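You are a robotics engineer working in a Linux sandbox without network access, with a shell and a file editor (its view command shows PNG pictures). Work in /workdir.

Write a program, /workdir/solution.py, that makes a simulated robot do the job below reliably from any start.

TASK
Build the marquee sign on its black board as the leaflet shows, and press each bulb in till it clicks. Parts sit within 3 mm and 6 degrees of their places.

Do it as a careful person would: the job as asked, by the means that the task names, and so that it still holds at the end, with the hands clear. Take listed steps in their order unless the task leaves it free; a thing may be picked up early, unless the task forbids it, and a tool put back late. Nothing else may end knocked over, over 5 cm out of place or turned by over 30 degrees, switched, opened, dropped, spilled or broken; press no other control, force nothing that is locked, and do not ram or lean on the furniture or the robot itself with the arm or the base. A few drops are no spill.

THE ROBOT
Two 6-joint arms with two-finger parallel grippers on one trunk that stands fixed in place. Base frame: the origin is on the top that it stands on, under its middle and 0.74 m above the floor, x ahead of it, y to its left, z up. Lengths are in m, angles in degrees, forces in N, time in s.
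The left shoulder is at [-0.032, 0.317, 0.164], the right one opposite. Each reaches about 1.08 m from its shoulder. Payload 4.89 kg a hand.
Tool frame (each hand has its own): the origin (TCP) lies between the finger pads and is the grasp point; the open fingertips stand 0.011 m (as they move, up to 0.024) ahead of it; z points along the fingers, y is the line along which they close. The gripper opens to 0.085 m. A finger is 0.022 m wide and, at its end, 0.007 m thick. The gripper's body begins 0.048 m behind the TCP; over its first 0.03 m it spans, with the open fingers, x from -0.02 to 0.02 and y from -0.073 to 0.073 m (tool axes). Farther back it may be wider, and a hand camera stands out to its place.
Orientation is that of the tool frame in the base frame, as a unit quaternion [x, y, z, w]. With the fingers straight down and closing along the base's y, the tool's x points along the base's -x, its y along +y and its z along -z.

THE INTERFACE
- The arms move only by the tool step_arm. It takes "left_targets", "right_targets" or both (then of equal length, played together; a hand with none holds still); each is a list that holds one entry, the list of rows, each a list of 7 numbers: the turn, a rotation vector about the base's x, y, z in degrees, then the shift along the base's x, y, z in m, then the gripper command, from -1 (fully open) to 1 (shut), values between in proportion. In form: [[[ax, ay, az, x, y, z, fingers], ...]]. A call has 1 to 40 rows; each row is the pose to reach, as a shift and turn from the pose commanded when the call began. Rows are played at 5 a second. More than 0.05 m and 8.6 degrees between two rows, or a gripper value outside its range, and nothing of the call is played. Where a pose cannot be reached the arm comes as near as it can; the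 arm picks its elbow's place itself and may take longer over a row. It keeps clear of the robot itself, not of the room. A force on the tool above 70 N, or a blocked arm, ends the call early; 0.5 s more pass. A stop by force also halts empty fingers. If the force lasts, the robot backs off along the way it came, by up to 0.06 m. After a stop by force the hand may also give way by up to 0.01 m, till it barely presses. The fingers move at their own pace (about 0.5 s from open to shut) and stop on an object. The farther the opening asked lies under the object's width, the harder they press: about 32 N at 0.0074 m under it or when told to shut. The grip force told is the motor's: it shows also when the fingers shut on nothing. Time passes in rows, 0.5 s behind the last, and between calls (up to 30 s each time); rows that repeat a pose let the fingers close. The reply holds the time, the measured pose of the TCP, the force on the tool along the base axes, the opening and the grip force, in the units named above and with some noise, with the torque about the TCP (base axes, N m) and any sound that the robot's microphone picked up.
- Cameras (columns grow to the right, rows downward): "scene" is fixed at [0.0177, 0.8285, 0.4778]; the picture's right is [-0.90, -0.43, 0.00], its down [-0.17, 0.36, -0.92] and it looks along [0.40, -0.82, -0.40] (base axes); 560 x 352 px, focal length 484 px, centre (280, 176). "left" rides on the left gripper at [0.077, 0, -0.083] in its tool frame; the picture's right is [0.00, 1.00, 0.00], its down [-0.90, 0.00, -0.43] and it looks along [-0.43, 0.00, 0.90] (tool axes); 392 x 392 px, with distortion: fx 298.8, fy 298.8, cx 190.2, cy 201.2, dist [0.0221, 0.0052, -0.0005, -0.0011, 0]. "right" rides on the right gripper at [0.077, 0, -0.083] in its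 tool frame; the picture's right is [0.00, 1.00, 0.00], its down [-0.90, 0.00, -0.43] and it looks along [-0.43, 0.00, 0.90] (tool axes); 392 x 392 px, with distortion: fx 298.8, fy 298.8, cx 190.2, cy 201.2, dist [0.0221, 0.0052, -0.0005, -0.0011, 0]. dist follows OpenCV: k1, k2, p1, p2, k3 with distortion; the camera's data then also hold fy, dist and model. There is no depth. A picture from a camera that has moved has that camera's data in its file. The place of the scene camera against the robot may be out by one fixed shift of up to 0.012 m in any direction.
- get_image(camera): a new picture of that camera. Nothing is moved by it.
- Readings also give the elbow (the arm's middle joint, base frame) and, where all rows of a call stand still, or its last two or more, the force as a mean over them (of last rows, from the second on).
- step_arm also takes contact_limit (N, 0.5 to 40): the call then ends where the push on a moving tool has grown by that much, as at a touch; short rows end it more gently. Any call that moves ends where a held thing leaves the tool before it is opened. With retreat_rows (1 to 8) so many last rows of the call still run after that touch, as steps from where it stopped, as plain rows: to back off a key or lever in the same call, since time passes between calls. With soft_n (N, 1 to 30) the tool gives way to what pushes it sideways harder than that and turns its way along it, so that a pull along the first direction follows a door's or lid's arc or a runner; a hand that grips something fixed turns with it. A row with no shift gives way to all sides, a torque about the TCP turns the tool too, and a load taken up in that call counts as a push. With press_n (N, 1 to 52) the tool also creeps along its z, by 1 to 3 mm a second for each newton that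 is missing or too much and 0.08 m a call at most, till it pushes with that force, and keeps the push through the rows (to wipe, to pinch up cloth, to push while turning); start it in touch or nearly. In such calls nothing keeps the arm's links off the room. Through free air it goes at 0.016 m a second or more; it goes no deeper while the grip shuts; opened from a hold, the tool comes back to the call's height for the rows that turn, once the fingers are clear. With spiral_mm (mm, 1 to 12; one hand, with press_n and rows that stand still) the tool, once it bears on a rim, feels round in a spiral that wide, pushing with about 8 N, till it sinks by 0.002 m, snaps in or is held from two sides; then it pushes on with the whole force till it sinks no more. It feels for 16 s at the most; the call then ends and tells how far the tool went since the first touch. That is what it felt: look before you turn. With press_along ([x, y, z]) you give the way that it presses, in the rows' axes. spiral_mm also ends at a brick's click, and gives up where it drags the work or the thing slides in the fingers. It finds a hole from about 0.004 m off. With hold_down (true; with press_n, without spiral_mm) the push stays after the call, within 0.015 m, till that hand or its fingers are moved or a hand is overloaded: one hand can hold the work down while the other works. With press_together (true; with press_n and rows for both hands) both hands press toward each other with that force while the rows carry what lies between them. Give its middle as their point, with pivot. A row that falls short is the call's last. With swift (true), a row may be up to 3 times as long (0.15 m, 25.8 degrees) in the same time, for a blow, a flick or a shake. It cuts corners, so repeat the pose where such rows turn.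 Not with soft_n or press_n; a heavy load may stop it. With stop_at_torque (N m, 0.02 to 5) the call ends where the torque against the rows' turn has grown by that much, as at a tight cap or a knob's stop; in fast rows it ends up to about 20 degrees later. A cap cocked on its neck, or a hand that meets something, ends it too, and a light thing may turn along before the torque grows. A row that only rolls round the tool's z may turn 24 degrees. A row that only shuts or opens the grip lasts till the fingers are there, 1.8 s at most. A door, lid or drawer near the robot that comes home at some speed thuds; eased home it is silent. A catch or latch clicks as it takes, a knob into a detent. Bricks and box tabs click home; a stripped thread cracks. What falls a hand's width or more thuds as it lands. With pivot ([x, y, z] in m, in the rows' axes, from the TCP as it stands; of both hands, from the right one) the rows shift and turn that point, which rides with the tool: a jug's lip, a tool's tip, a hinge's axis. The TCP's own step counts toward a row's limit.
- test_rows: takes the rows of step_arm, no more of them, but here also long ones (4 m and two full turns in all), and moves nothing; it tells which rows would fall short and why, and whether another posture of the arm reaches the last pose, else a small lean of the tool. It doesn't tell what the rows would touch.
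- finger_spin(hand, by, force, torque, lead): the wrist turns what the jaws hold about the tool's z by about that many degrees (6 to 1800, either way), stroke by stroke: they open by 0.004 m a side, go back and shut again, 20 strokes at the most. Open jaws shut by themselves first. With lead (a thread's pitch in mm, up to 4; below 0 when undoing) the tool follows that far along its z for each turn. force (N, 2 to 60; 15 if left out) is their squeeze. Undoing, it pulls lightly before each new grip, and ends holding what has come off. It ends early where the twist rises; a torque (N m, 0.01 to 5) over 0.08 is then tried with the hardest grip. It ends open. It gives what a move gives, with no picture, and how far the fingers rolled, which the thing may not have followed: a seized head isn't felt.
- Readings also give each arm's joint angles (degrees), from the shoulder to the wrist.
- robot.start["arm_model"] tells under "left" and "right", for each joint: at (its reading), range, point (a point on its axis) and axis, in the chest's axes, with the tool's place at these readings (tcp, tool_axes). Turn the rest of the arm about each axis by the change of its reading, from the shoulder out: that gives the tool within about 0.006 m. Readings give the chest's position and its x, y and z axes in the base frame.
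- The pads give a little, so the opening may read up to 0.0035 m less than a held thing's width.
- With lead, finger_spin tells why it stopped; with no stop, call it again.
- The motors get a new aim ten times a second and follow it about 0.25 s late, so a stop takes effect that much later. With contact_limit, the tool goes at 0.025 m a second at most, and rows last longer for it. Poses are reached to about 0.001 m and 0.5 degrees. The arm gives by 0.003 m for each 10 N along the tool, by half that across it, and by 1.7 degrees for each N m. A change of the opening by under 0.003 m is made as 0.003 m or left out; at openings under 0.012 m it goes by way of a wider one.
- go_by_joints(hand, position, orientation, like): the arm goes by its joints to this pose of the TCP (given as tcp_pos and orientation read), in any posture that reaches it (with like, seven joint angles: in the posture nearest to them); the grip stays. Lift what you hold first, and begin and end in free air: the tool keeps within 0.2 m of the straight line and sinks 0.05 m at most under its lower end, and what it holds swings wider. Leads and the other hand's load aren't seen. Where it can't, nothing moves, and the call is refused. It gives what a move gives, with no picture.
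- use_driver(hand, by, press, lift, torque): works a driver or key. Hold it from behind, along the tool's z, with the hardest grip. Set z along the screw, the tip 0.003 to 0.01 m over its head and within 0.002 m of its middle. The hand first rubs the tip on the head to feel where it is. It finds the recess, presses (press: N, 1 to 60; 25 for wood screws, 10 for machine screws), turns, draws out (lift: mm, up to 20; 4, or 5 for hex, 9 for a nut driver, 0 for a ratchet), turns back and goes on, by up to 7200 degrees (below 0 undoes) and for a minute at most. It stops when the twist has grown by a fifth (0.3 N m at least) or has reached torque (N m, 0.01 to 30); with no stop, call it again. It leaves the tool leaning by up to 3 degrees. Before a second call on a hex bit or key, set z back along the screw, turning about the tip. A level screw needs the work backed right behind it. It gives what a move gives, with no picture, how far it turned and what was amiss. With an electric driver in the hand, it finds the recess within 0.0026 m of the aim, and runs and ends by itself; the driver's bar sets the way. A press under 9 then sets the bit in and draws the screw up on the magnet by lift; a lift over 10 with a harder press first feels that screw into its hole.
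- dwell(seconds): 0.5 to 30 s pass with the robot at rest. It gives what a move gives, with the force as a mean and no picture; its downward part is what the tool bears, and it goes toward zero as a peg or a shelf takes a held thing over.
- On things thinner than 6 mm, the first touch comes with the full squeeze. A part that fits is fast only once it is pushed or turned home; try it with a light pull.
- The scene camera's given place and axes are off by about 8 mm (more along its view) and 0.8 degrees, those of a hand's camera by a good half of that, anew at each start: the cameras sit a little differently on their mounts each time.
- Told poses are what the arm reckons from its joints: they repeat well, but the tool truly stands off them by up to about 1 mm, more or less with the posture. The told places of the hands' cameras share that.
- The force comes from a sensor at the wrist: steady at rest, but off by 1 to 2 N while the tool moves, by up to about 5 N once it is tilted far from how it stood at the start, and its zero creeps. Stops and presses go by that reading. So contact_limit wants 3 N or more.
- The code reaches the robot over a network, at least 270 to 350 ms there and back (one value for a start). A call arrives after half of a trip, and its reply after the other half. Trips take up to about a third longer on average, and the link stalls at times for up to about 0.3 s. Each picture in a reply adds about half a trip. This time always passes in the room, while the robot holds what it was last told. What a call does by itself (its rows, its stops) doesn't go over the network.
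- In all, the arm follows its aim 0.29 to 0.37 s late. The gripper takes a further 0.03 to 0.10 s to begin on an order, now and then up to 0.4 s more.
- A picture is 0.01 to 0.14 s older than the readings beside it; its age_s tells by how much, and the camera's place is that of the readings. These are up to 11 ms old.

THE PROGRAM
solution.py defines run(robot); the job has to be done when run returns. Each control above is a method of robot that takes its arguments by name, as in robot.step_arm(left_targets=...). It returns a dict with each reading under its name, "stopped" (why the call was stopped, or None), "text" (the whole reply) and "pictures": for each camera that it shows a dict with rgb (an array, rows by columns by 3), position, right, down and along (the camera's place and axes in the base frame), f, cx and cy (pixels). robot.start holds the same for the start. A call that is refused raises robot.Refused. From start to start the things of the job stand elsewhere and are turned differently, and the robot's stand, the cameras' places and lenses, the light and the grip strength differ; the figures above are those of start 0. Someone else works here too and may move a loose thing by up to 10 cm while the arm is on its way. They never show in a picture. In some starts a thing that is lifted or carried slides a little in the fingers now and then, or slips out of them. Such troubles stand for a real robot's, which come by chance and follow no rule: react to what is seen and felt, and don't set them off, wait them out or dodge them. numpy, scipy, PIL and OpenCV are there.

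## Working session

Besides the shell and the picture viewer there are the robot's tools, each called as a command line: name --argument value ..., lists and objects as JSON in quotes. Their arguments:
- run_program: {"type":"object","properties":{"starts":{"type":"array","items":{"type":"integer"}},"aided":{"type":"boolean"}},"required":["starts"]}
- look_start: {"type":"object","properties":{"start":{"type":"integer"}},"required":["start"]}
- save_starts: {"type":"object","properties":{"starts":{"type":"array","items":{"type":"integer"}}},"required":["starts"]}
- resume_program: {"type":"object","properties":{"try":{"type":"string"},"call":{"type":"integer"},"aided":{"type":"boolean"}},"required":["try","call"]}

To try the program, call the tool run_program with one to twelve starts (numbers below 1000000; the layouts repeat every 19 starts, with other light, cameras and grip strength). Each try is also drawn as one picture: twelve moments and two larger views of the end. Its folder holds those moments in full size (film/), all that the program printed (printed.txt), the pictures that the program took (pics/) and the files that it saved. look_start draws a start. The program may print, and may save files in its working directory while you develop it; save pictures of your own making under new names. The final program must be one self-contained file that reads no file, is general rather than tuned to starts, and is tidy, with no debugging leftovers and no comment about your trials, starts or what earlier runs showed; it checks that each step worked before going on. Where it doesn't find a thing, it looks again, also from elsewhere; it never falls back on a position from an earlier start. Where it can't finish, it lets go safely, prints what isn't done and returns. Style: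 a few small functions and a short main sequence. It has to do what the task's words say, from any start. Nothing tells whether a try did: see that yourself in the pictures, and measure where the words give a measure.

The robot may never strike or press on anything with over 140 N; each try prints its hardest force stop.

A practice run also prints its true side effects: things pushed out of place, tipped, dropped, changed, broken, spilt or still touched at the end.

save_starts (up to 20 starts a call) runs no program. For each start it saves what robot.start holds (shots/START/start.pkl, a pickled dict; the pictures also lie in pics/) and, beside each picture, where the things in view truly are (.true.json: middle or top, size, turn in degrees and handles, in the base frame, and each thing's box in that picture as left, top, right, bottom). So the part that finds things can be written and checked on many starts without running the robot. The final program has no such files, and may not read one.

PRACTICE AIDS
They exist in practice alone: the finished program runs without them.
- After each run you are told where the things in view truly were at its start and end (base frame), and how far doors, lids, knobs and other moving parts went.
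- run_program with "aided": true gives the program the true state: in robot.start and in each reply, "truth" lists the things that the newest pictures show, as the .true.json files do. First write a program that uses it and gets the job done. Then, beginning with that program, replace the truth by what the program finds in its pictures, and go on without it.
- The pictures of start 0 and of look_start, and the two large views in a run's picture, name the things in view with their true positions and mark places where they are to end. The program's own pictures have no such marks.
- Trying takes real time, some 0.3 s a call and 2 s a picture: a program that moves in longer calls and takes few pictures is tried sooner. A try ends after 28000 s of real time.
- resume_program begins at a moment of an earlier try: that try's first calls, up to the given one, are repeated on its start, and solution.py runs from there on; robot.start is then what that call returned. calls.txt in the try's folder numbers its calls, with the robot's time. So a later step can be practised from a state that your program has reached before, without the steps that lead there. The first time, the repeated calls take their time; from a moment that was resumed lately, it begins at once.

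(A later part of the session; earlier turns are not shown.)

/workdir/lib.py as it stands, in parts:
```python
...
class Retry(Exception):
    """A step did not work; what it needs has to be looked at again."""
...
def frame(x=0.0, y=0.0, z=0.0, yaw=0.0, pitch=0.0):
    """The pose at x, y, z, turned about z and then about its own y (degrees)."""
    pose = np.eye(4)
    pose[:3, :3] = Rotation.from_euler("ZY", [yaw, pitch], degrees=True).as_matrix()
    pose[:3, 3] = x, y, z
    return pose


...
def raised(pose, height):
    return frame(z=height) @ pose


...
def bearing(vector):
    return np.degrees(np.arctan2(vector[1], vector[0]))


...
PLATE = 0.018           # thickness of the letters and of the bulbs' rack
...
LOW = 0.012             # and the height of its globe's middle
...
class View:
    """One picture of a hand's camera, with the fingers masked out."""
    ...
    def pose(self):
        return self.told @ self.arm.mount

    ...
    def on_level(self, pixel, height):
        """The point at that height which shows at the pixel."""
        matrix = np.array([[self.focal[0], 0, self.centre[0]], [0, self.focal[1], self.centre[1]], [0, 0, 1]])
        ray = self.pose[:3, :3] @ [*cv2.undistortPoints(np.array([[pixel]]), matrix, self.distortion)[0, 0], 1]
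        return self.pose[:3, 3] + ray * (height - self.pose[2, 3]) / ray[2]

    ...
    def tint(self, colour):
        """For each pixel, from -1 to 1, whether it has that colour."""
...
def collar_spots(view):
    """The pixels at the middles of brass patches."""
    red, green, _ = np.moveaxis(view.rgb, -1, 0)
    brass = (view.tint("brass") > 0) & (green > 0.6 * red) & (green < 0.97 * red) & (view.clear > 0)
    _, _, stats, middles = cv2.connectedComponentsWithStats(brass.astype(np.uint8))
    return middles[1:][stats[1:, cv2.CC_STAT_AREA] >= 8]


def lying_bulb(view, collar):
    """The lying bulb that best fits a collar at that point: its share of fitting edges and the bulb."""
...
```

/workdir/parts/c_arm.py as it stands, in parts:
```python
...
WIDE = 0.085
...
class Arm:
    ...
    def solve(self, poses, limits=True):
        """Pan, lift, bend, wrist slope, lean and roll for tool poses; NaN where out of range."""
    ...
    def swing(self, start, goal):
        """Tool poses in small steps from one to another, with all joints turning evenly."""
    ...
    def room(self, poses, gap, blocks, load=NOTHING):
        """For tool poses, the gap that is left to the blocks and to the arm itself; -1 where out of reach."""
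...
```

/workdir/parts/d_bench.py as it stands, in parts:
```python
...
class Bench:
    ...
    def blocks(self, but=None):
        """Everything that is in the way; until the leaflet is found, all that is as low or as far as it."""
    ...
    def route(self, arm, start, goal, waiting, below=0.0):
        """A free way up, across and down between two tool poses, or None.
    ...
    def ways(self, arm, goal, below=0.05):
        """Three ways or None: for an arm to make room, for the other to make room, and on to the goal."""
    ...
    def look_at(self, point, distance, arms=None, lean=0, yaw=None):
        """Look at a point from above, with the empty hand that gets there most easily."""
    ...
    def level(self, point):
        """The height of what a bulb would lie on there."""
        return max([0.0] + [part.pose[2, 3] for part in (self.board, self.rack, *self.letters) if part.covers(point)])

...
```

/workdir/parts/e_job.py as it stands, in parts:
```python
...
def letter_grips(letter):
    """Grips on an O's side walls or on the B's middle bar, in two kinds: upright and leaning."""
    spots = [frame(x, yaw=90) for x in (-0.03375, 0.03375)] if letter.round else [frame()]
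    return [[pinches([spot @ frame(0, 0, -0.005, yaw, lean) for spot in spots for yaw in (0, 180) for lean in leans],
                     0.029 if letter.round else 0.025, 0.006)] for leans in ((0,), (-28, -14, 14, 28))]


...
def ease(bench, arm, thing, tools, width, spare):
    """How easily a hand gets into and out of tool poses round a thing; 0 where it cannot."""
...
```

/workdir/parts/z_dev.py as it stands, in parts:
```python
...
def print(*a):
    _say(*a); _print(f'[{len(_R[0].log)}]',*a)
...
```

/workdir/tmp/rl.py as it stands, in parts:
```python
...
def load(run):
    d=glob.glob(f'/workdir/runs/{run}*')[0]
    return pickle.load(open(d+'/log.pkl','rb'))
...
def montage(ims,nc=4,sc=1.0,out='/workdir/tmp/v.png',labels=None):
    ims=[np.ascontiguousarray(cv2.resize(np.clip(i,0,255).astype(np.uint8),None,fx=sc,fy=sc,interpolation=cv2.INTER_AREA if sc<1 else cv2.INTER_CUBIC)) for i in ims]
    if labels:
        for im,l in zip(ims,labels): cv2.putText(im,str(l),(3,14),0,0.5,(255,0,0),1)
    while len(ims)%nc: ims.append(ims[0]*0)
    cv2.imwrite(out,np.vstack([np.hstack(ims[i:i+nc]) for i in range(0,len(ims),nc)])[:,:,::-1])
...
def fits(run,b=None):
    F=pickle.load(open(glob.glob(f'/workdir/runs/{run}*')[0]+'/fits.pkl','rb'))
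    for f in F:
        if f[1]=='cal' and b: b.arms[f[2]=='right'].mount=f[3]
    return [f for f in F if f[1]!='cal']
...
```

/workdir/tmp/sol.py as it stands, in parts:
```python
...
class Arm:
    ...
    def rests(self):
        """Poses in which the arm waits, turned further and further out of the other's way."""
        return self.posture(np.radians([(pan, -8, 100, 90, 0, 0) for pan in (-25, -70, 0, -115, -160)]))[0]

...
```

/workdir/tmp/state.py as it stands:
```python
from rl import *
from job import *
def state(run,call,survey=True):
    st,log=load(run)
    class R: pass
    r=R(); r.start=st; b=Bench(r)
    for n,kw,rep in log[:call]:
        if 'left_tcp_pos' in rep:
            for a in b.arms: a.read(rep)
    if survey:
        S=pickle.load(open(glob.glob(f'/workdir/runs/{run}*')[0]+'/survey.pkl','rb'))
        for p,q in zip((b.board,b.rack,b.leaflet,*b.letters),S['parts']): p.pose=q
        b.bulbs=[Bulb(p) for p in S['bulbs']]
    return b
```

```bash
cd /workdir/tmp && cat see.py rl.py calls.py; python3 calls.py 016_start101 345 422 | cut -c1-200
```

```text
"""see.py run:call ... -> zoomed pictures with the fitted outlines and the nearest true bulb"""
from state import *
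ims=[]
for arg in sys.argv[1:]:
    run,call=arg.split(':'); call=int(call)
    b=state(run,call,survey=False); st,log=load(run)
    F=pickle.load(open(glob.glob(f'/workdir/runs/{run}*')[0]+'/fits.pkl','rb'))
    n,kw,rep=log[call-1]; a=b.arms[kw['camera']=='right']
    for f in F:
        if f[1]=='cal' and f[2]==a.side: a.mount=f[3]
    v=View(rep['pictures'][a.side],a); S=3; im=cv2.resize(rep['pictures'][a.side]['rgb'],None,fx=S,fy=S,interpolation=cv2.INTER_CUBIC)
    c=(196,196)
    for f in F:
        if f[0]==call and f[2]=='bulb':
            u=Bulb(f[4]); u.upright=u.upright and f[1]=='take'
            for pose,col in ((f[3],(0,0,255)),(f[4],(255,0,0))):
                for e,_ in u.edges((inverse(pose)@v.pose)[:3,3]):
                    for p in v.project(put(pose,e[:,0])): cv2.circle(im,tuple(((p+0.5)*S-0.5).round().astype(int)),1,col,-1)
            c=v.project(put(f[4],np.array([[0,0,-0.01]])))[0]
            mid=put(f[4],np.array([[0,0,-0.0086]]))[0]
            T=[t for t in rep.get('truth') or [] if 'bulb' in t['name']]
            if T:
                t=min(T,key=lambda t:norm(t['centre']-mid)); print(arg,'fit',mid,'axis',f[4][:3,2],'true',t['centre'],t['tilt'],t['yaw'],'share',round(f[5],2))
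    x,y=(np.clip(c,65,327)*S).astype(int); ims.append(im[y-195:y+195,x-195:x+195])
montage(ims,min(4,len(ims)),0.85)
"""helpers for reading logs"""
import sys,pickle,time,glob,json; sys.path.insert(0,'/workdir')
import numpy as np, cv2
np.set_printoptions(precision=4,suppress=True,linewidth=170)
def load(run):
    d=glob.glob(f'/workdir/runs/{run}*')[0]
    return pickle.load(open(d+'/log.pkl','rb'))
def pics(log):
    return [(i,kw['camera'],rep['pictures'][kw['camera']]) for i,(n,kw,rep) in enumerate(log) if n=='get_image']
def montage(ims,nc=4,sc=1.0,out='/workdir/tmp/v.png',labels=None):
    ims=[np.ascontiguousarray(cv2.resize(np.clip(i,0,255).astype(np.uint8),None,fx=sc,fy=sc,interpolation=cv2.INTER_AREA if sc<1 else cv2.INTER_CUBIC)) for i in ims]
    if labels:
        for im,l in zip(ims,labels): cv2.putText(im,str(l),(3,14),0,0.5,(255,0,0),1)
    while len(ims)%nc: ims.append(ims[0]*0)
    cv2.imwrite(out,np.vstack([np.hstack(ims[i:i+nc]) for i in range(0,len(ims),nc)])[:,:,::-1])
if __name__=='__main__':
    st,log=load(sys.argv[1]); P=pics(log); a,b=int(sys.argv[2]),int(sys.argv[3])
    P=P[a:b]; montage([p['rgb'] for _,_,p in P],int(sys.argv[5]),float(sys.argv[4]),labels=[f'{a+k}:c{i}{c[0]}' for k,(i,c,_) in enumerate(P)])
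def views(run,lib=None):
    import lib as L
    st,log=load(run)
    class R: pass
    r=R(); r.start=st; b=L.Bench(r); V=[]
    for i,(n,kw,rep) in enumerate(log):
        if n=='get_image':
            a=b.arms[kw['camera']=='right']; r.get_image=lambda camera,rep=rep: rep
            v=b.look(a); v.call=i; v.truth=rep.get('truth'); V.append(v)
        elif 'left_tcp_pos' in rep:
            for a in b.arms: a.read(rep)
    return b,V
def show(n,p):
    from scipy.spatial.transform import Rotation
    print(n,None if p is None else (p[:3,3],Rotation.from_matrix(p[:3,:3]).as_euler('ZYX',degrees=True).round(1)))
def fits(run,b=None):
    F=pickle.load(open(glob.glob(f'/workdir/runs/{run}*')[0]+'/fits.pkl','rb'))
    for f in F:
        if f[1]=='cal' and b: b.arms[f[2]=='right'].mount=f[3]
    return [f for f in F if f[1]!='cal']
def overlay(view,items,sc=3,gain=None):
    import lib as L
    im=view.rgb*(gain or 170/view.light); im=cv2.resize(np.clip(im,0,255).astype(np.uint8),None,fx=sc,fy=sc,interpolation=cv2.INTER_CUBIC)
    for thing,pose in items:
        pts,nor,pix,plain=L.match_edges(view,thing,pose,2); pr=view.project(L.put(pose,pts)) if len(pts) else []
        for q,f,w in zip(pr,pix,plain):
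            ok=w>0.5 and np.linalg.norm(q-f)<0.9
            cv2.circle(im,tuple(np.round(((q+0.5)*sc-0.5)*16).astype(int)),24,(0,255,255) if ok else (255,0,0),-1,cv2.LINE_AA,4)
    return im
from rl import *
st,log=load(sys.argv[1])
for i in range(int(sys.argv[2]),min(int(sys.argv[3]),len(log))):
    n,kw,rep=log[i]
    if n=='get_image':
        print(i,'pic',kw['camera'], [(t['name'][8:14],t['centre'],t['yaw'],t['tilt']) for t in (rep.get('truth') or []) if len(sys.argv)>4 and sys.argv[4] in t['name']]); continue
    s='left' if 'left_targets' in kw else 'right'; rows=kw.get(s+'_targets',[[[0]*7]])[0]
    print(i,s,len(rows),np.round(rows[-1],4),{k:v for k,v in kw.items() if 'targets' not in k},'->',rep['time'],rep[s+'_tcp_pos'],'F',rep[s+'_contact_force'],'M',rep[s+'_moment'],'gap',rep[s+'_finger_gap'],rep[s+'_grip_force'],rep.get('stopped') or '',rep.get('heard') or '')
345 left 18 [-42.3279  49.0162  69.8914   0.1836  -0.3159   0.1226  -1.    ] {} -> 930.2 [0.3567, -0.2008, 0.2119] F [0.1, -0.4, -0.1] M [0.05, 0.0, -0.01] gap 0.0848 0.2  
346 pic left []
347 left 5 [ 0.2711  0.0857  0.0429  0.0292 -0.0659  0.     -1.    ] {} -> 935.1 [0.3858, -0.2666, 0.2116] F [0.0, -0.6, 0.0] M [0.08, -0.01, 0.01] gap 0.0848 0.0  
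348 pic left []
349 left 9 [  0.0255  -0.2409 -19.9683  -0.1489   0.1458   0.0003  -1.    ] {} -> 941.4 [0.2372, -0.1206, 0.2123] F [-0.1, -0.4, 0.0] M [0.08, -0.05, 0.0] gap 0.0848 0.1  
350 pic left []
351 left 12 [-0.0565  0.066  39.6525  0.3069  0.0039 -0.0004 -1.    ] {} -> 947.5 [0.544, -0.1172, 0.2112] F [-0.1, -1.2, -0.3] M [0.14, 0.0, 0.04] gap 0.0848 0.1  
352 pic left []
353 left 8 [-0.1133  0.2697  0.2082 -0.0668 -0.1263 -0.0866 -1.    ] {} -> 953.7 [0.477, -0.2431, 0.125] F [0.5, -1.3, 0.1] M [0.2, 0.07, 0.02] gap 0.0848 0.0  
354 pic left []
355 left 12 [ 0.0192 -0.1333  0.2133 -0.0829  0.2764  0.0869 -1.    ] {} -> 963.1 [0.3941, 0.0329, 0.2114] F [0.5, -1.5, 0.1] M [0.24, 0.05, 0.0] gap 0.0848 0.1  
356 pic left []
357 right 23 [ 15.4007 -20.983   45.15     0.6106   0.1256  -0.1168  -1.    ] {} -> 973.0 [0.2833, -0.5295, 0.2119] F [-2.7, 2.4, -2.7] M [-0.17, -0.44, -0.22] gap 0.0853 0.0  
358 pic right []
359 right 12 [ 0.0305 -0.0087  0.0893  0.2998  0.0503  0.     -1.    ] {} -> 979.7 [0.5833, -0.4787, 0.2116] F [-2.7, 3.1, -1.7] M [-0.33, -0.41, -0.24] gap 0.0853 0.0  
360 pic right []
361 left 17 [ 24.0681 -12.7297 -74.1711   0.1146   0.4486   0.1176  -1.    ] {} -> 987.1 [0.5089, 0.4819, 0.3295] F [0.0, -1.2, 0.4] M [0.19, -0.02, 0.01] gap 0.0848 0.0  
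362 right 23 [ 0.0357  0.0671 59.8399 -0.3464  0.5995  0.0003 -1.    ] {} -> 992.7 [0.2366, 0.12, 0.2121] F [-1.7, 3.4, -1.6] M [-0.33, -0.19, 0.04] gap 0.0853 0.0  
363 pic right []
364 right 12 [ -0.0615  -0.1484 -39.7965   0.3075  -0.0033  -0.0002  -1.    ] {} -> 998.9 [0.5447, 0.117, 0.2123] F [-2.6, 3.7, -1.8] M [-0.38, -0.36, -0.18] gap 0.0853 0.1  
365 pic right []
366 left 10 [ -5.3253  24.8618 -24.5899  -0.0951  -0.1819  -0.1176  -1.    ] {} -> 1004.8 [0.4135, 0.3, 0.2114] F [0.1, 0.6, 0.4] M [-0.08, -0.03, 0.06] gap 0.0848 0.0  
367 pic left []
368 left 19 [  0.1532  -0.0909 100.1117   0.1806   0.1833   0.0005  -1.    ] {} -> 1012.6 [0.5945, 0.4834, 0.2124] F [0.7, -1.3, 0.0] M [0.18, 0.07, -0.03] gap 0.0848 0.1  
369 pic left []
370 left 12 [-0.4865 -0.0008  0.2541 -0.3004  0.0499 -0.0005 -1.    ] {} -> 1019.5 [0.2937, 0.533, 0.2119] F [0.6, -0.9, 0.1] M [0.15, 0.09, 0.0] gap 0.0848 0.1  
371 pic left []
372 left 17 [  0.1749  -0.1178 -20.3772   0.0125  -0.4552   0.027   -1.    ] {} -> 1026.9 [0.3065, 0.0777, 0.2387] F [0.3, -0.7, -0.2] M [0.1, 0.06, -0.02] gap 0.0848 0.1  
373 pic left []
374 right 20 [-22.4625 -18.5217  98.1258  -0.0521  -0.4029   0.1167  -1.    ] {} -> 1032.9 [0.4922, -0.2864, 0.3291] F [-1.1, 2.0, -2.1] M [-0.27, -0.17, 0.0] gap 0.0853 0.0  
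375 left 11 [ 0.0117  0.047   0.1372  0.051  -0.2782  0.0012 -1.    ] {} -> 1036.1 [0.357, -0.2004, 0.2402] F [0.4, -0.8, -0.2] M [0.1, 0.03, -0.03] gap 0.0848 0.0  
376 pic left []
377 left 4 [-0.1588  0.1157  0.3694 -0.0007  0.0004 -0.0283 -1.    ] {} -> 1040.9 [0.3565, -0.2, 0.2118] F [0.4, -1.1, 0.1] M [0.17, 0.03, 0.0] gap 0.0848 0.0  
378 pic left []
379 right 9 [  0.2128   0.4261 -25.1144   0.0165  -0.1949  -0.0001  -1.    ] {} -> 1046.7 [0.5086, -0.4804, 0.3293] F [-0.5, 2.2, -1.8] M [-0.31, -0.05, 0.01] gap 0.0853 0.2  
380 left 5 [ 0.2347 -0.1236 -0.1645  0.0294 -0.0667  0.0001 -1.    ] {} -> 1048.6 [0.3859, -0.2668, 0.2114] F [0.7, -0.9, 0.3] M [0.15, 0.06, -0.04] gap 0.0848 0.1  
381 pic left []
382 left 9 [  0.1078   0.066  -20.0396  -0.149    0.146    0.0005  -1.    ] {} -> 1054.8 [0.237, -0.1203, 0.2124] F [0.2, -0.7, -0.1] M [0.09, 0.01, -0.04] gap 0.0848 0.0  
383 pic left []
384 left 12 [-0.0316 -0.219  39.8744  0.3071  0.0036 -0.0005 -1.    ] {} -> 1061.0 [0.5444, -0.1174, 0.2118] F [0.6, -0.8, 0.1] M [0.13, 0.07, -0.01] gap 0.0848 0.2  
385 pic left []
386 left 8 [-0.0971  0.2893  0.2802 -0.0671 -0.1263 -0.0873 -1.    ] {} -> 1065.9 [0.4777, -0.2433, 0.1246] F [0.7, -0.6, -0.7] M [0.08, 0.12, -0.03] gap 0.0848 0.2  
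387 pic left []
388 left 20 [ 21.9504 -18.7958 -98.3167   0.0149   0.5294   0.2044  -1.    ] {} -> 1073.0 [0.4921, 0.2859, 0.3286] F [1.1, -1.2, -0.3] M [0.2, 0.14, 0.0] gap 0.0848 0.1  
389 right 11 [ 9.6242 23.3543  5.0015  0.0056  0.1914 -0.1974 -1.    ] {} -> 1076.1 [0.5142, -0.2893, 0.1314] F [-0.7, 2.7, -1.6] M [-0.28, -0.03, 0.18] gap 0.0853 0.1  
390 pic right []
391 right 8 [ -4.8989 -25.2071  17.5651  -0.0281   0.0031  -0.0605  -0.2941] {} -> 1079.3 [0.4864, -0.286, 0.0713] F [-0.2, 1.6, -1.4] M [-0.19, -0.04, 0.01] gap 0.0551 0.0  
392 pic right []
393 right 18 [ 0.2143  0.8214 -7.5142 -0.0014 -0.0019 -0.0456 -0.2941] {'contact_limit': 5} -> 1083.8 [0.4855, -0.2885, 0.0358] F [-0.4, 2.2, -0.7] M [-0.28, -0.06, 0.04] gap 0.0551 0.0 stopped in row
394 right 4 [ 0.      0.      0.      0.      0.      0.     -0.2941] {} -> 1085.5 [0.4855, -0.2885, 0.0358] F [-0.4, 2.2, -1.1] M [-0.28, -0.06, 0.04] gap 0.0551 0.0  
395 right 2 [ 0.0044  0.2593 -0.1628  0.0004  0.0004  0.0349 -0.2941] {} -> 1086.9 [0.4852, -0.2879, 0.07] F [-1.0, 1.7, -1.1] M [-0.22, -0.15, 0.02] gap 0.0551 0.1  
396 right 14 [  6.2797  23.9131 -10.1871  -0.1535   0.321    0.1689  -1.    ] {} -> 1090.9 [0.332, 0.0331, 0.2392] F [-0.5, 2.5, -1.6] M [-0.27, 0.01, 0.17] gap 0.0853 0.2  
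397 pic right []
398 right 11 [ 0.1271 -0.2238  0.0397  0.0501 -0.2787  0.0007 -1.    ] {} -> 1094.8 [0.3823, -0.2456, 0.2402] F [-1.0, 3.9, -1.8] M [-0.44, -0.05, 0.24] gap 0.0853 0.1  
399 pic right []
400 right 4 [-0.1191 -0.0412 -0.1456 -0.0002 -0.0011 -0.0283 -1.    ] {} -> 1099.2 [0.3818, -0.2464, 0.2117] F [-0.5, 2.6, -1.2] M [-0.29, 0.01, 0.19] gap 0.0853 0.1  
401 pic right []
402 right 8 [ -0.125   -0.02   -20.1456   0.126   -0.055   -0.0877  -1.    ] {} -> 1103.2 [0.5081, -0.3018, 0.1242] F [-1.7, 3.0, -2.1] M [-0.31, -0.12, 0.12] gap 0.0853 0.1  
403 pic right []
404 right 7 [ 0.3195  0.0002 20.0744 -0.0964 -0.0097  0.0877 -1.    ] {} -> 1111.1 [0.4117, -0.3108, 0.2118] F [-0.1, 3.3, -2.1] M [-0.33, 0.08, 0.22] gap 0.0853 0.1  
405 pic right []
406 right 9 [-0.0294  0.0308  0.2084 -0.16    0.1493  0.0001 -1.    ] {} -> 1117.2 [0.2516, -0.1623, 0.2123] F [-0.1, 2.4, -2.5] M [-0.23, 0.12, 0.17] gap 0.0853 0.1  
407 pic right []
408 right 12 [ -0.0174   0.0398 -39.7916   0.3153  -0.0169  -0.0004  -1.    ] {} -> 1124.0 [0.5677, -0.1789, 0.2115] F [-2.3, 3.3, -2.4] M [-0.31, -0.24, 0.02] gap 0.0853 0.1  
409 pic right []
410 right 8 [-0.2501  0.0709 -0.3076 -0.0692 -0.1298 -0.0878 -1.    ] {} -> 1129.2 [0.4977, -0.3088, 0.1233] F [-1.8, 3.9, -1.8] M [-0.39, -0.19, 0.06] gap 0.0853 0.0  
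411 pic right []
412 right 11 [-17.2269 -19.1419  34.5915   0.011   -0.1725   0.2057  -1.    ] {} -> 1134.8 [0.5088, -0.4808, 0.3292] F [-1.3, 1.6, -2.7] M [-0.2, -0.18, 0.01] gap 0.0853 0.1  
413 left 20 [-8.8772 24.574  39.07    0.0162 -0.5431 -0.1967 -1.    ] {} -> 1139.7 [0.5084, -0.2573, 0.1323] F [0.5, 0.2, -0.1] M [0.0, 0.06, 0.03] gap 0.0848 0.1  
414 pic left []
415 left 25 [ -30.4045  -31.4675 -142.7148   -0.0135   -0.0194   -0.0455   -0.2941] {} -> 1146.4 [0.4945, -0.2768, 0.0863] F [0.5, -0.9, 0.4] M [0.15, 0.05, 0.0] gap 0.0548 0.0  
416 left 14 [ -0.8512  -9.3761 -76.5844  -0.005   -0.0114  -0.0154  -0.2941] {} -> 1150.1 [0.4894, -0.288, 0.0711] F [0.9, -1.2, 0.5] M [0.24, 0.13, 0.01] gap 0.0548 0.0  
417 pic left []
418 left 23 [ -0.4754   2.4122 -16.7748  -0.0023  -0.0001  -0.046   -0.2941] {'contact_limit': 5} -> 1155.4 [0.4886, -0.2885, 0.0375] F [1.1, -0.4, 1.8] M [0.12, 0.13, 0.01] gap 0.0548 0.2 stopped in 
419 left 4 [ 0.      0.      0.      0.      0.      0.     -0.2941] {} -> 1157.2 [0.4885, -0.2885, 0.0375] F [1.0, -0.8, 1.7] M [0.15, 0.09, 0.01] gap 0.0548 0.4  
420 left 2 [-0.0384 -0.0252 -0.3632  0.0005  0.0005  0.0325 -0.2941] {} -> 1158.5 [0.4888, -0.2874, 0.0698] F [0.7, -1.4, 0.0] M [0.21, 0.1, -0.01] gap 0.0548 0.1  
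421 left 15 [  0.3414 -28.4156  42.2184  -0.2199   0.3187   0.1691  -1.    ] {} -> 1162.7 [0.2685, 0.0313, 0.239] F [1.9, -2.5, -0.2] M [0.39, 0.22, 0.21] gap 0.0848 0.0  
```

```bash
cd /workdir/tmp && python3 - <<'EOF'
from rl import *
st,log=load('016_start101')
cs=[352,354,387,390,392,414,417,475]
ims=[];lab=[]
for c in cs:
    n,kw,rep=log[c]
    if n!='get_image': print(c,n); continue
    ims.append(rep['pictures'][kw['camera']]['rgb']); lab.append(c)
    print(c,[(t['centre'],t['yaw'],t['tilt']) for t in rep.get('truth') or [] if 'bulb' in t['name'] and t['centre'][1]<-0.15])
montage(ims,4,1.0,labels=lab)
EOF
```

```text
352 [([0.481, -0.286, 0.011], 164.0, 82)]
354 [([0.481, -0.286, 0.011], 164.0, 82)]
387 [([0.481, -0.286, 0.011], 164.0, 82)]
390 [([0.481, -0.286, 0.011], 164.0, 82)]
392 [([0.481, -0.286, 0.011], 164.0, 82)]
414 [([0.481, -0.286, 0.011], 164.0, 82)]
417 [([0.481, -0.286, 0.011], 164.0, 82)]
475 [([0.481, -0.286, 0.011], 164.0, 82)]
```

View /workdir/tmp/v.png

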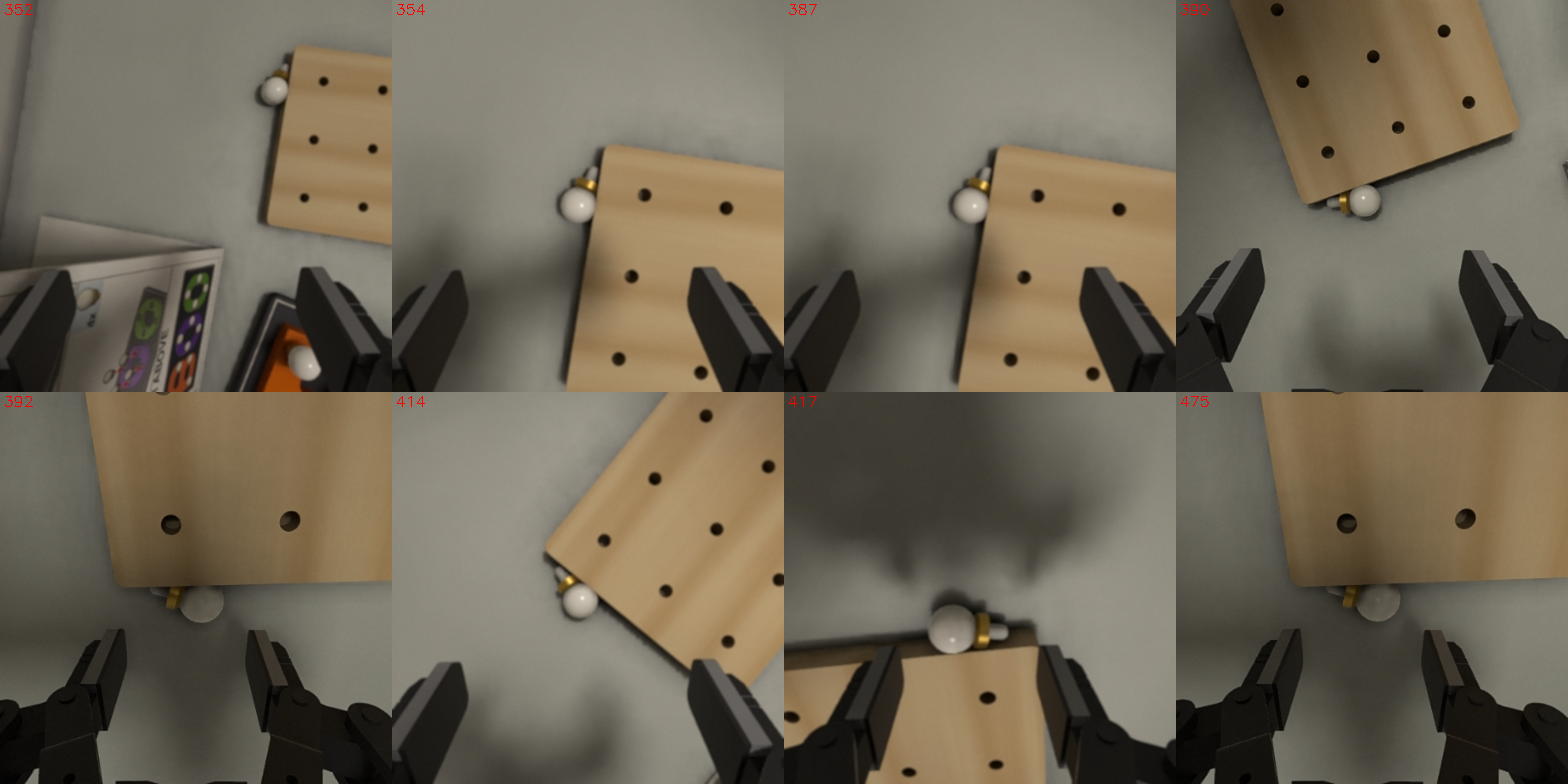

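```bash
cd /workdir/tmp && cat > dbg4.py <<'EOF'
from state import *
def getview(run,call):
    b=state(run,call); st,log=load(run)
    F=pickle.load(open(glob.glob(f'/workdir/runs/{run}*')[0]+'/fits.pkl','rb'))
    for f in F:
        if f[1]=='cal': b.arms[f[2]=='right'].mount=f[3]
    for n,kw,rep in log[:40]:
        if n=='get_image':
            a=b.arms[kw['camera']=='right']
            if a.cast is None: View(rep['pictures'][a.side],a)
    n,kw,rep=log[call]; a=b.arms[kw['camera']=='right']
    return b,View(rep['pictures'][a.side],a),rep
if __name__=='__main__':
    ims=[]
    for c in map(int,sys.argv[2:]):
        b,v,rep=getview(sys.argv[1],c)
        for px in collar_spots(v):
            p=v.on_level(px,PLATE+0.011); q=v.on_level(px,b.level(p)+LOW-0.002)
            s,u=lying_bulb(v,q); print(c,px,'level',b.level(p),'share',round(s,2),u.pose[:3,3],round(bearing(u.pose[:2,2]),1))
            s,u=lying_bulb(v,v.on_level(px,LOW-0.002)); print('     level0 share',round(s,2),u.pose[:3,3],round(bearing(u.pose[:2,2]),1))
        ims.append(np.dstack([(v.tint('brass')+1)*127]*3))
    montage(ims,4,1.0)
EOF
python3 dbg4.py 016_start101 352 354 387 390 403 411 414
```

```text
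352 [282.4706  74.7451] level 0.0 share 0.89 [ 0.4831 -0.2768  0.0126] 73.2
     level0 share 0.89 [ 0.4831 -0.2768  0.0126] 73.2
352 [323.625  81.125] level 0.018 share 0.22 [ 0.4459 -0.3022  0.0302] -48.8
     level0 share 0.19 [ 0.4523 -0.298   0.0125] 12.0
352 [382.5294  89.1765] level 0.018 share 0.29 [ 0.3916 -0.3024  0.0298] -40.0
     level0 share 0.23 [ 0.3631 -0.2849  0.0122] 112.4
352 [313.4783 139.7391] level 0.018 share 0.2 [ 0.4492 -0.2143  0.0305] 46.6
     level0 share 0.19 [ 0.4305 -0.2199  0.0122] 127.0
352 [372.2857 148.619 ] level 0.018 share 0.23 [ 0.3746 -0.219   0.0302] 106.0
     level0 share 0.22 [ 0.371  -0.2196  0.0123] 81.7
352 [304.1111 197.    ] level 0.018 share 0.2 [ 0.4605 -0.1744  0.0307] 19.1
     level0 share 0.19 [ 0.4384 -0.1922  0.0122] -55.8
352 [362.3636 206.3636] level 0.018 share 0.17 [ 0.3895 -0.1585  0.0304] 99.4
     level0 share 0.2 [ 0.3645 -0.1887  0.0122] -106.6
354 [195.1532 185.1532] level 0.0 share 0.74 [ 0.4825 -0.2775  0.012 ] 74.5
     level0 share 0.74 [ 0.4825 -0.2775  0.012 ] 74.5
354 [334.7119 207.8983] level 0.018 share 0.19 [ 0.3859 -0.308   0.0302] -63.7
     level0 share 0.15 [ 0.3915 -0.283   0.0126] 14.3
354 [241.875 277.   ] level 0.018 share 0.17 [ 0.4451 -0.2212  0.0303] 49.6
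     level0 share 0.16 [ 0.4527 -0.2305  0.0126] -11.3
354 [228.4375 356.1875] level 0.018 share 0.17 [ 0.4544 -0.1931  0.0307] -21.8
     level0 share 0.16 [ 0.4506 -0.184   0.0127] -22.7
354 [308.8333 370.9167] level 0.018 share 0.15 [ 0.3884 -0.1976  0.0303] -57.2
     level0 share 0.22 [ 0.3669 -0.1558  0.0127] 100.8
387 [196.114  185.5614] level 0.0 share 0.74 [ 0.4825 -0.2774  0.0121] 81.8
     level0 share 0.74 [ 0.4825 -0.2774  0.0121] 81.8
387 [256.0909 196.2727] level 0.018 share 0.13 [ 0.4431 -0.3074  0.0304] -60.1
     level0 share 0.14 [ 0.4492 -0.2815  0.0126] 22.7
387 [334.8857 208.9286] level 0.018 share 0.16 [ 0.3843 -0.308   0.0303] -69.3
     level0 share 0.16 [ 0.3798 -0.3083  0.0122] -55.5
387 [240.5   280.375] level 0.018 share 0.17 [ 0.4445 -0.2209  0.03  ] 51.5
     level0 share 0.16 [ 0.452  -0.2279  0.0124] -3.1
387 [228.0741 357.6667] level 0.018 share 0.16 [ 0.4544 -0.1931  0.0307] -22.1
     level0 share 0.19 [ 0.4507 -0.1837  0.0127] -21.7
387 [308.0217 371.7826] level 0.018 share 0.16 [ 0.3931 -0.1987  0.0307] -51.0
     level0 share 0.18 [ 0.3766 -0.1909  0.0126] -85.7
390 [96.3529  8.7059] level 0.018 share 0.2 [ 0.3109 -0.2882  0.0304] 152.0
     level0 share 0.24 [ 0.2983 -0.2902  0.0124] 155.4
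390 [102.4444   4.8889] level 0.018 share 0.24 [ 0.3271 -0.3083  0.0307] -73.1
     level0 share 0.21 [ 0.299  -0.2985  0.0123] -145.6
390 [267.5333  30.8444] level 0.018 share 0.22 [ 0.3896 -0.166   0.0302] 47.9
     level0 share 0.2 [ 0.3738 -0.1563  0.0123] 115.8
390 [196.7455  54.5273] level 0.018 share 0.16 [ 0.3739 -0.2485  0.0302] -109.9
     level0 share 0.16 [ 0.3614 -0.2369  0.0119] -146.2
390 [125.7027  78.5135] level 0.018 share 0.17 [ 0.3789 -0.2768  0.0301] 88.4
     level0 share 0.16 [ 0.3646 -0.3035  0.012 ] -118.4
390 [290.65  100.125] level 0.018 share 0.21 [ 0.4445 -0.1666  0.0303] 52.0
     level0 share 0.19 [ 0.4217 -0.1761  0.0118] 169.7
390 [221.6286 124.9143] level 0.018 share 0.18 [ 0.4534 -0.2481  0.0307] -23.5
     level0 share 0.19 [ 0.4492 -0.2455  0.0127] -27.5
390 [150.6154 149.0769] level 0.018 share 0.18 [ 0.425  -0.2966  0.0298] -144.0
     level0 share 0.16 [ 0.4495 -0.2834  0.0126] 20.9
390 [168.4729 200.4806] level 0.0 share 0.77 [ 0.4823 -0.2788  0.0121] 73.9
     level0 share 0.77 [ 0.4823 -0.2788  0.0121] 73.9
403 [205.2222   7.3333] level 0.018 share 0.2 [ 0.3751 -0.1668  0.0309] 107.1
     level0 share 0.16 [ 0.3734 -0.1574  0.0127] 82.1
403 [211.2857   6.4286] level 0.018 share 0.2 [ 0.37   -0.1718  0.0308] 164.2
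     level0 share 0.2 [ 0.362  -0.1639  0.0128] 163.5
403 [41.6667 39.4444] level 0.018 share 0.16 [ 0.312  -0.2979  0.0307] -143.7
     level0 share 0.17 [ 0.2993 -0.2987  0.0127] -145.0
403 [34.2308 44.9231] level 0.018 share 0.17 [ 0.3116 -0.2871  0.0306] 147.2
     level0 share 0.18 [ 0.3155 -0.3077  0.0114] -113.8
403 [148.3902  53.3171] level 0.018 share 0.17 [ 0.3898 -0.2213  0.0302] 50.5
     level0 share 0.19 [ 0.3615 -0.2377  0.0121] -141.8
403 [255.9394  63.1818] level 0.018 share 0.22 [ 0.4453 -0.1671  0.0303] 49.8
     level0 share 0.19 [ 0.4219 -0.1765  0.0118] 170.8
403 [ 86.6061 102.3636] level 0.018 share 0.16 [ 0.3862 -0.309   0.0303] -64.3
     level0 share 0.17 [ 0.3642 -0.3032  0.0118] -119.4
403 [199.2857 110.9524] level 0.018 share 0.2 [ 0.4278 -0.2474  0.0303] -121.3
     level0 share 0.17 [ 0.4524 -0.239   0.0127] -34.6
403 [194.7143 115.0714] level 0.018 share 0.18 [ 0.4572 -0.2392  0.0306] 10.3
     level0 share 0.17 [ 0.4427 -0.2494  0.0122] -51.8
403 [136.7368 162.1053] level 0.018 share 0.17 [ 0.4435 -0.2761  0.0304] 59.4
     level0 share 0.17 [ 0.4495 -0.2827  0.0126] 23.1
403 [172.45 205.05] level 0.0 share 0.76 [ 0.4825 -0.2789  0.0121] 74.0
     level0 share 0.76 [ 0.4825 -0.2789  0.0121] 74.0
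411 [141.6364  12.5455] level 0.018 share 0.16 [ 0.3688 -0.1804  0.0304] -161.0
     level0 share 0.24 [ 0.3852 -0.1609  0.0119] 77.7
411 [33.9012 37.3827] level 0.018 share 0.2 [ 0.3107 -0.2342  0.0305] -170.4
     level0 share 0.21 [ 0.2979 -0.2316  0.0125] -168.1
411 [205.2632  51.7895] level 0.018 share 0.21 [ 0.4454 -0.1674  0.0304] 48.4
     level0 share 0.17 [ 0.4396 -0.1581  0.0125] 58.8
411 [101.8033  77.9672] level 0.018 share 0.16 [ 0.3736 -0.2485  0.0302] -111.6
     level0 share 0.17 [ 0.3674 -0.2202  0.0121] 104.8
411 [168.5455 115.4242] level 0.018 share 0.18 [ 0.4511 -0.2254  0.0303] 27.4
     level0 share 0.17 [ 0.4414 -0.2187  0.0121] 52.5
411 [ 62.2593 145.2593] level 0.018 share 0.18 [ 0.3838 -0.3087  0.0303] -71.3
     level0 share 0.17 [ 0.3639 -0.3031  0.012 ] -120.1
411 [127.16 184.88] level 0.018 share 0.18 [ 0.456  -0.2869  0.0307] 34.9
     level0 share 0.18 [ 0.4524 -0.2962  0.0126] 5.6
411 [176.8209 212.2761] level 0.0 share 0.78 [ 0.4824 -0.2789  0.0121] 90.1
     level0 share 0.78 [ 0.4824 -0.2789  0.0121] 90.1
414 [313.9231  23.2308] level 0.018 share 0.19 [ 0.3167 -0.2805  0.0301] 111.4
     level0 share 0.21 [ 0.2991 -0.2999  0.0125] -137.7
414 [375.587   74.7826] level 0.018 share 0.19 [ 0.3096 -0.2345  0.0307] -166.6
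     level0 share 0.18 [ 0.3004 -0.239   0.0124] -131.3
414 [262.6667  85.4222] level 0.018 share 0.19 [ 0.3861 -0.3077  0.0302] -61.2
     level0 share 0.17 [ 0.3911 -0.2823  0.0126] 15.3
414 [324.4643 136.5179] level 0.018 share 0.14 [ 0.3983 -0.248   0.0307] -23.5
     level0 share 0.16 [ 0.3694 -0.2176  0.012 ] 91.2
414 [176.04 191.16] level 0.0 share 0.73 [ 0.4823 -0.2772  0.0121] 81.8
     level0 share 0.73 [ 0.4823 -0.2772  0.0121] 81.8
414 [385.1176 187.1471] level 0.018 share 0.16 [ 0.3812 -0.1634  0.0305] 75.5
     level0 share 0.2 [ 0.3709 -0.1549  0.0125] 85.3
414 [277.     199.6667] level 0.018 share 0.17 [ 0.4513 -0.2247  0.0302] 22.9
     level0 share 0.16 [ 0.4473 -0.2455  0.0129] -66.5
414 [336.2727 247.7273] level 0.018 share 0.21 [ 0.4443 -0.1654  0.0303] 48.1
     level0 share 0.24 [ 0.4515 -0.1817  0.0128] -14.7
```

```bash
cd /workdir/tmp && grep -v "look_past\|track " ../runs/016_start108/trace.txt | awk -F'[][]' '$2>=175 && $2<=215' | cut -c1-170; python3 calls.py 016_start108 190 200 | cut -c1-170; cat > t1.py <<'EOF'
from state import *
b=state('016_start101',44)
L=b.letters[1]; b.mounted=[b.letters[0]]; b.letters[0].pose=b.board.pose@b.letters[0].homes[0]
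L.pose=frame(0.2208,0.4328,0.0277,19.6)
for a in b.arms: print(a.side,a.pose[:3,3],np.degrees(a.joints).round())
homes=b.board.pose@L.homes
for grips in letter_grips(L):
  for arm in b.arms:
    for poses,width in grips:
        e=ease(b,arm,L,L.pose@poses,width,0.012); h=np.max([ease(b,arm,L,home@poses,width,0.012) for home in homes],0)
        print(arm.side,(e*1e3).round(1),(h*1e3).round(1),[int(bool(b.ways(arm,L.pose@p@frame(z=-0.045)))) if x>0 else '-' for p,x in zip(poses,e)])
EOF
python3 t1.py
```

```text
[181]    press 12  from 8.7 to 3.6 lateral [0.5 0.1] gap 0.0251 clicked False
[182]    stop:  | heard snap
[182]    press 19  from 3.6 to -0.5 lateral [0.3 0.1] gap 0.0251 clicked True
[182] let_go [0.243  0.0327 0.0542] [50.9 -0.1  0.2] gap 0.0251
[184] set_bulb 6
[187] take bulb left ease 0.0050 w 0.0420 sp 0.012 at [ 0.2157 -0.2857  0.012 ] [68.7 82.   0. ] known 5
[190]    take bulb share 0.80 n 71 moved [ 0.3 -0.3 -0.2] [ 0.1 -0.2  0.9]
[193] lay_down left
[195] let_go [ 0.1821 -0.1933  0.0112] [27.5 82.  -1.6] gap 0.0418
[197] Trouble: there is no place to look from.
[197] recover 
[201] set_bulb 6
[203] take bulb right ease 0.0045 w 0.0256 sp 0.012 at [ 0.1805 -0.1943  0.0121] [31.5 82.   0. ] known 6
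[205]    take bulb share 0.93 n 73 moved [ 0.2  0.  -0.1] [ 0.3  0.  -2. ]
190 left 18 [-0.0298 -0.0521  0.9126 -0.0003 -0.0003 -0.0457 -0.2706] {'contact_limit': 5} -> 515.0 [0.2109, -0.2939, 0.0257] F [-0.4, 0.0, 0.1] M [0.0, -0.05, 0.0] gap 0
191 left 4 [0. 0. 0. 0. 0. 0. 1.] {} -> 516.9 [0.2109, -0.294, 0.0258] F [-0.4, 0.0, 0.0] M [0.0, -0.06, 0.0] gap 0.0418 36.6  
192 left 2 [0.   0.   0.   0.   0.   0.03 1.  ] {} -> 518.3 [0.211, -0.2939, 0.0556] F [-0.6, 0.3, -0.7] M [-0.04, -0.1, -0.02] gap 0.0418 36.6  
193 left 10 [ -0.0212   0.1907 -40.1897  -0.0378   0.0979   0.0235   1.    ] {} -> 551.2 [0.1733, -0.1957, 0.0792] F [-0.4, -0.1, -0.2] M [0.02, -0.06, -0.02] gap 0.0418 
194 left 20 [ 0.1441 -0.3823 -0.1763 -0.0001 -0.0003 -0.0561  1.    ] {'contact_limit': 4} -> 556.1 [0.173, -0.196, 0.0253] F [-0.5, -0.1, 0.8] M [0.01, -0.09, 0.01] gap 
195 left 4 [ 0.      0.      0.      0.      0.      0.     -0.2188] {} -> 558.1 [0.173, -0.196, 0.0252] F [-0.4, 0.2, 0.2] M [-0.02, -0.06, 0.0] gap 0.0524 0.0  
196 left 2 [ 0.      0.      0.     -0.      0.0001  0.035  -0.2188] {} -> 559.5 [0.173, -0.1962, 0.0604] F [-0.7, 0.4, -0.3] M [-0.06, -0.09, -0.02] gap 0.0524 0.0  
197 left 11 [-13.2431 -21.8124  22.4545   0.0552   0.1951   0.1785  -1.    ] {} -> 569.1 [0.228, -0.0008, 0.2384] F [1.1, 1.3, 1.0] M [-0.15, 0.18, -0.13] gap 0.0853 0.1 
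198 pic left []
199 right 8 [-7.5519 24.2296  4.8366 -0.06   -0.145  -0.089  -1.    ] {} -> 572.5 [0.3829, -0.3235, 0.2399] F [-1.2, 0.9, 0.2] M [-0.11, -0.14, 0.04] gap 0.0853 0.1  
left [0.2503 0.4457 0.1184] [-39. -26. 141. 114.  -8. -18.]
right [ 0.5083 -0.481   0.3289] [-25.  -8. 100.  90.   0.  -0.]
left [0. 0. 0. 0.] [4.8 4.9 4.9 4.8] ['-', '-', '-', '-']
right [5.5 5.4 5.4 5.4] [4.7 4.6 4.6 4.7] [0, 0, 0, 0]
left [0. 0. 0. 0. 0. 0. 0. 0. 0. 0. 0. 0. 0. 0. 0. 0.] [4.  4.3 4.4 4.1 4.2 4.5 4.4 4.1 4.2 4.5 4.4 4.1 4.  4.3 4.4 4.1] ['-', '-', '-', '-', '-', '-', '-', '-', '-', '-', '-', '-', '-', '-', '-', '-']
right [5.5 5.5 0.  0.  0.  0.  5.4 5.4 5.5 5.5 0.  0.  0.  0.  5.4 5.4] [4.  4.3 4.3 4.  3.8 4.1 4.1 3.8 3.8 4.1 4.1 3.8 4.  4.3 4.3 4. ] [0, 0, '-', '-', '-', '-', 0, 0, 1, 0, '-', '-', '-', '-', 0, 0]
```

```bash
cd /workdir/tmp && cat >> t1.py <<'EOF'
arm=b.arms[1]; o=b.arms[0]
goal=L.pose@letter_grips(L)[0][0][0][0]@frame(z=-0.045)
for k,rest in enumerate((o.pose,*o.rests)):
    print(k,rest[:3,3],[b.route(*leg) is not None for leg in ((arm,arm.pose,goal,rest,0.05),(o,o.pose,rest,arm.pose))])
for height in (0.0, 0.11, 0.15, 0.2, 0.26, 0.33, 0.4):
    across = o.swing(*(raised(pose, max(height - pose[2, 3], 0)) for pose in (o.pose, o.rests[-1])))
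    print(height,(o.room(across,WIDE,b.blocks())*1e3).round())
print('---108')
b=state('016_start108',197); b.bulbs=[]
for a in b.arms: print(a.side,a.pose[:3,3],np.degrees(a.joints).round())
tr=b.travel
def t(arm,tool,*a,**k):
    print(arm.side,tool[:3,3],np.degrees(arm.solve(tool[None]))[0].round(),b.ways(arm,tool,k['below']) is not None); raise Retry('x')
b.travel=t
try: b.look_at(np.array([0.1821,-0.1933,0.0112]),0.22)
except Retry as e: print(e)
EOF
python3 t1.py | tail -n +7
```

```text
0 [0.2503 0.4457 0.1184] [False, True]
1 [0.5087 0.4815 0.329 ] [False, True]
2 [0.3339 0.7808 0.329 ] [False, True]
3 [0.4926 0.2861 0.329 ] [False, True]
4 [0.4432 0.1787 0.329 ] [False, True]
5 [-0.0014  0.8688  0.329 ] [False, True]
6 [-0.3273  0.6548  0.329 ] [False, True]
0.0 [37. 51. 64. 68. 69. 70. 72. 73. 74. 76. 77. 78. 80. 81. 82. 83. 85. 86. 87. 88. 89. 90. 92. 92. 93. 93.]
0.11 [37. 51. 64. 68. 69. 70. 72. 73. 74. 76. 77. 78. 80. 81. 82. 83. 85. 86. 87. 88. 89. 90. 92. 92. 93. 93.]
0.15 [53. 65. 66. 68. 69. 70. 72. 73. 74. 76. 77. 78. 80. 81. 82. 83. 85. 86. 87. 88. 89. 91. 92. 93. 93. 93.]
0.2 [55. 65. 66. 68. 69. 70. 72. 73. 74. 76. 77. 78. 80. 81. 82. 84. 85. 86. 87. 88. 89. 91. 92. 93. 93. 93.]
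0.26 [60. 62. 64. 66. 68. 70. 72. 73. 74. 76. 77. 78. 80. 81. 82. 84. 85. 86. 87. 88. 90. 91. 92. 93. 93.]
0.33 [55. 57. 59. 61. 63. 65. 68. 70. 72. 74. 76. 78. 80. 81. 82. 84. 85. 86. 87. 88. 90. 91. 92. 93. 93.]
0.4 [45. 48. 51. 54. 57. 59. 62. 64. 67. 69. 71. 73. 75. 77. 79. 81. 83. 85. 87. 88. 90. 91. 92. 93. 93.]
---108
left [ 0.173  -0.1962  0.0604] [  67.   28.   99.   90.   -0. -156.]
right [ 0.4427 -0.1785  0.3289] [ 15.  -8. 100.  90.  -0.   0.]
left [ 0.1562 -0.1716  0.1231] [  73.   17.  115.   68.  -14. -149.] False
left [ 0.1504 -0.1818  0.1231] [  77.   20.  108.   75.  -21. -126.] False
left [ 0.1483 -0.1933  0.1231] [  79.   24.  100.   85.  -25. -102.] False
left [ 0.1504 -0.2048  0.1231] [ 79.  29.  90.  94. -25. -80.] False
there is no place to look from
```

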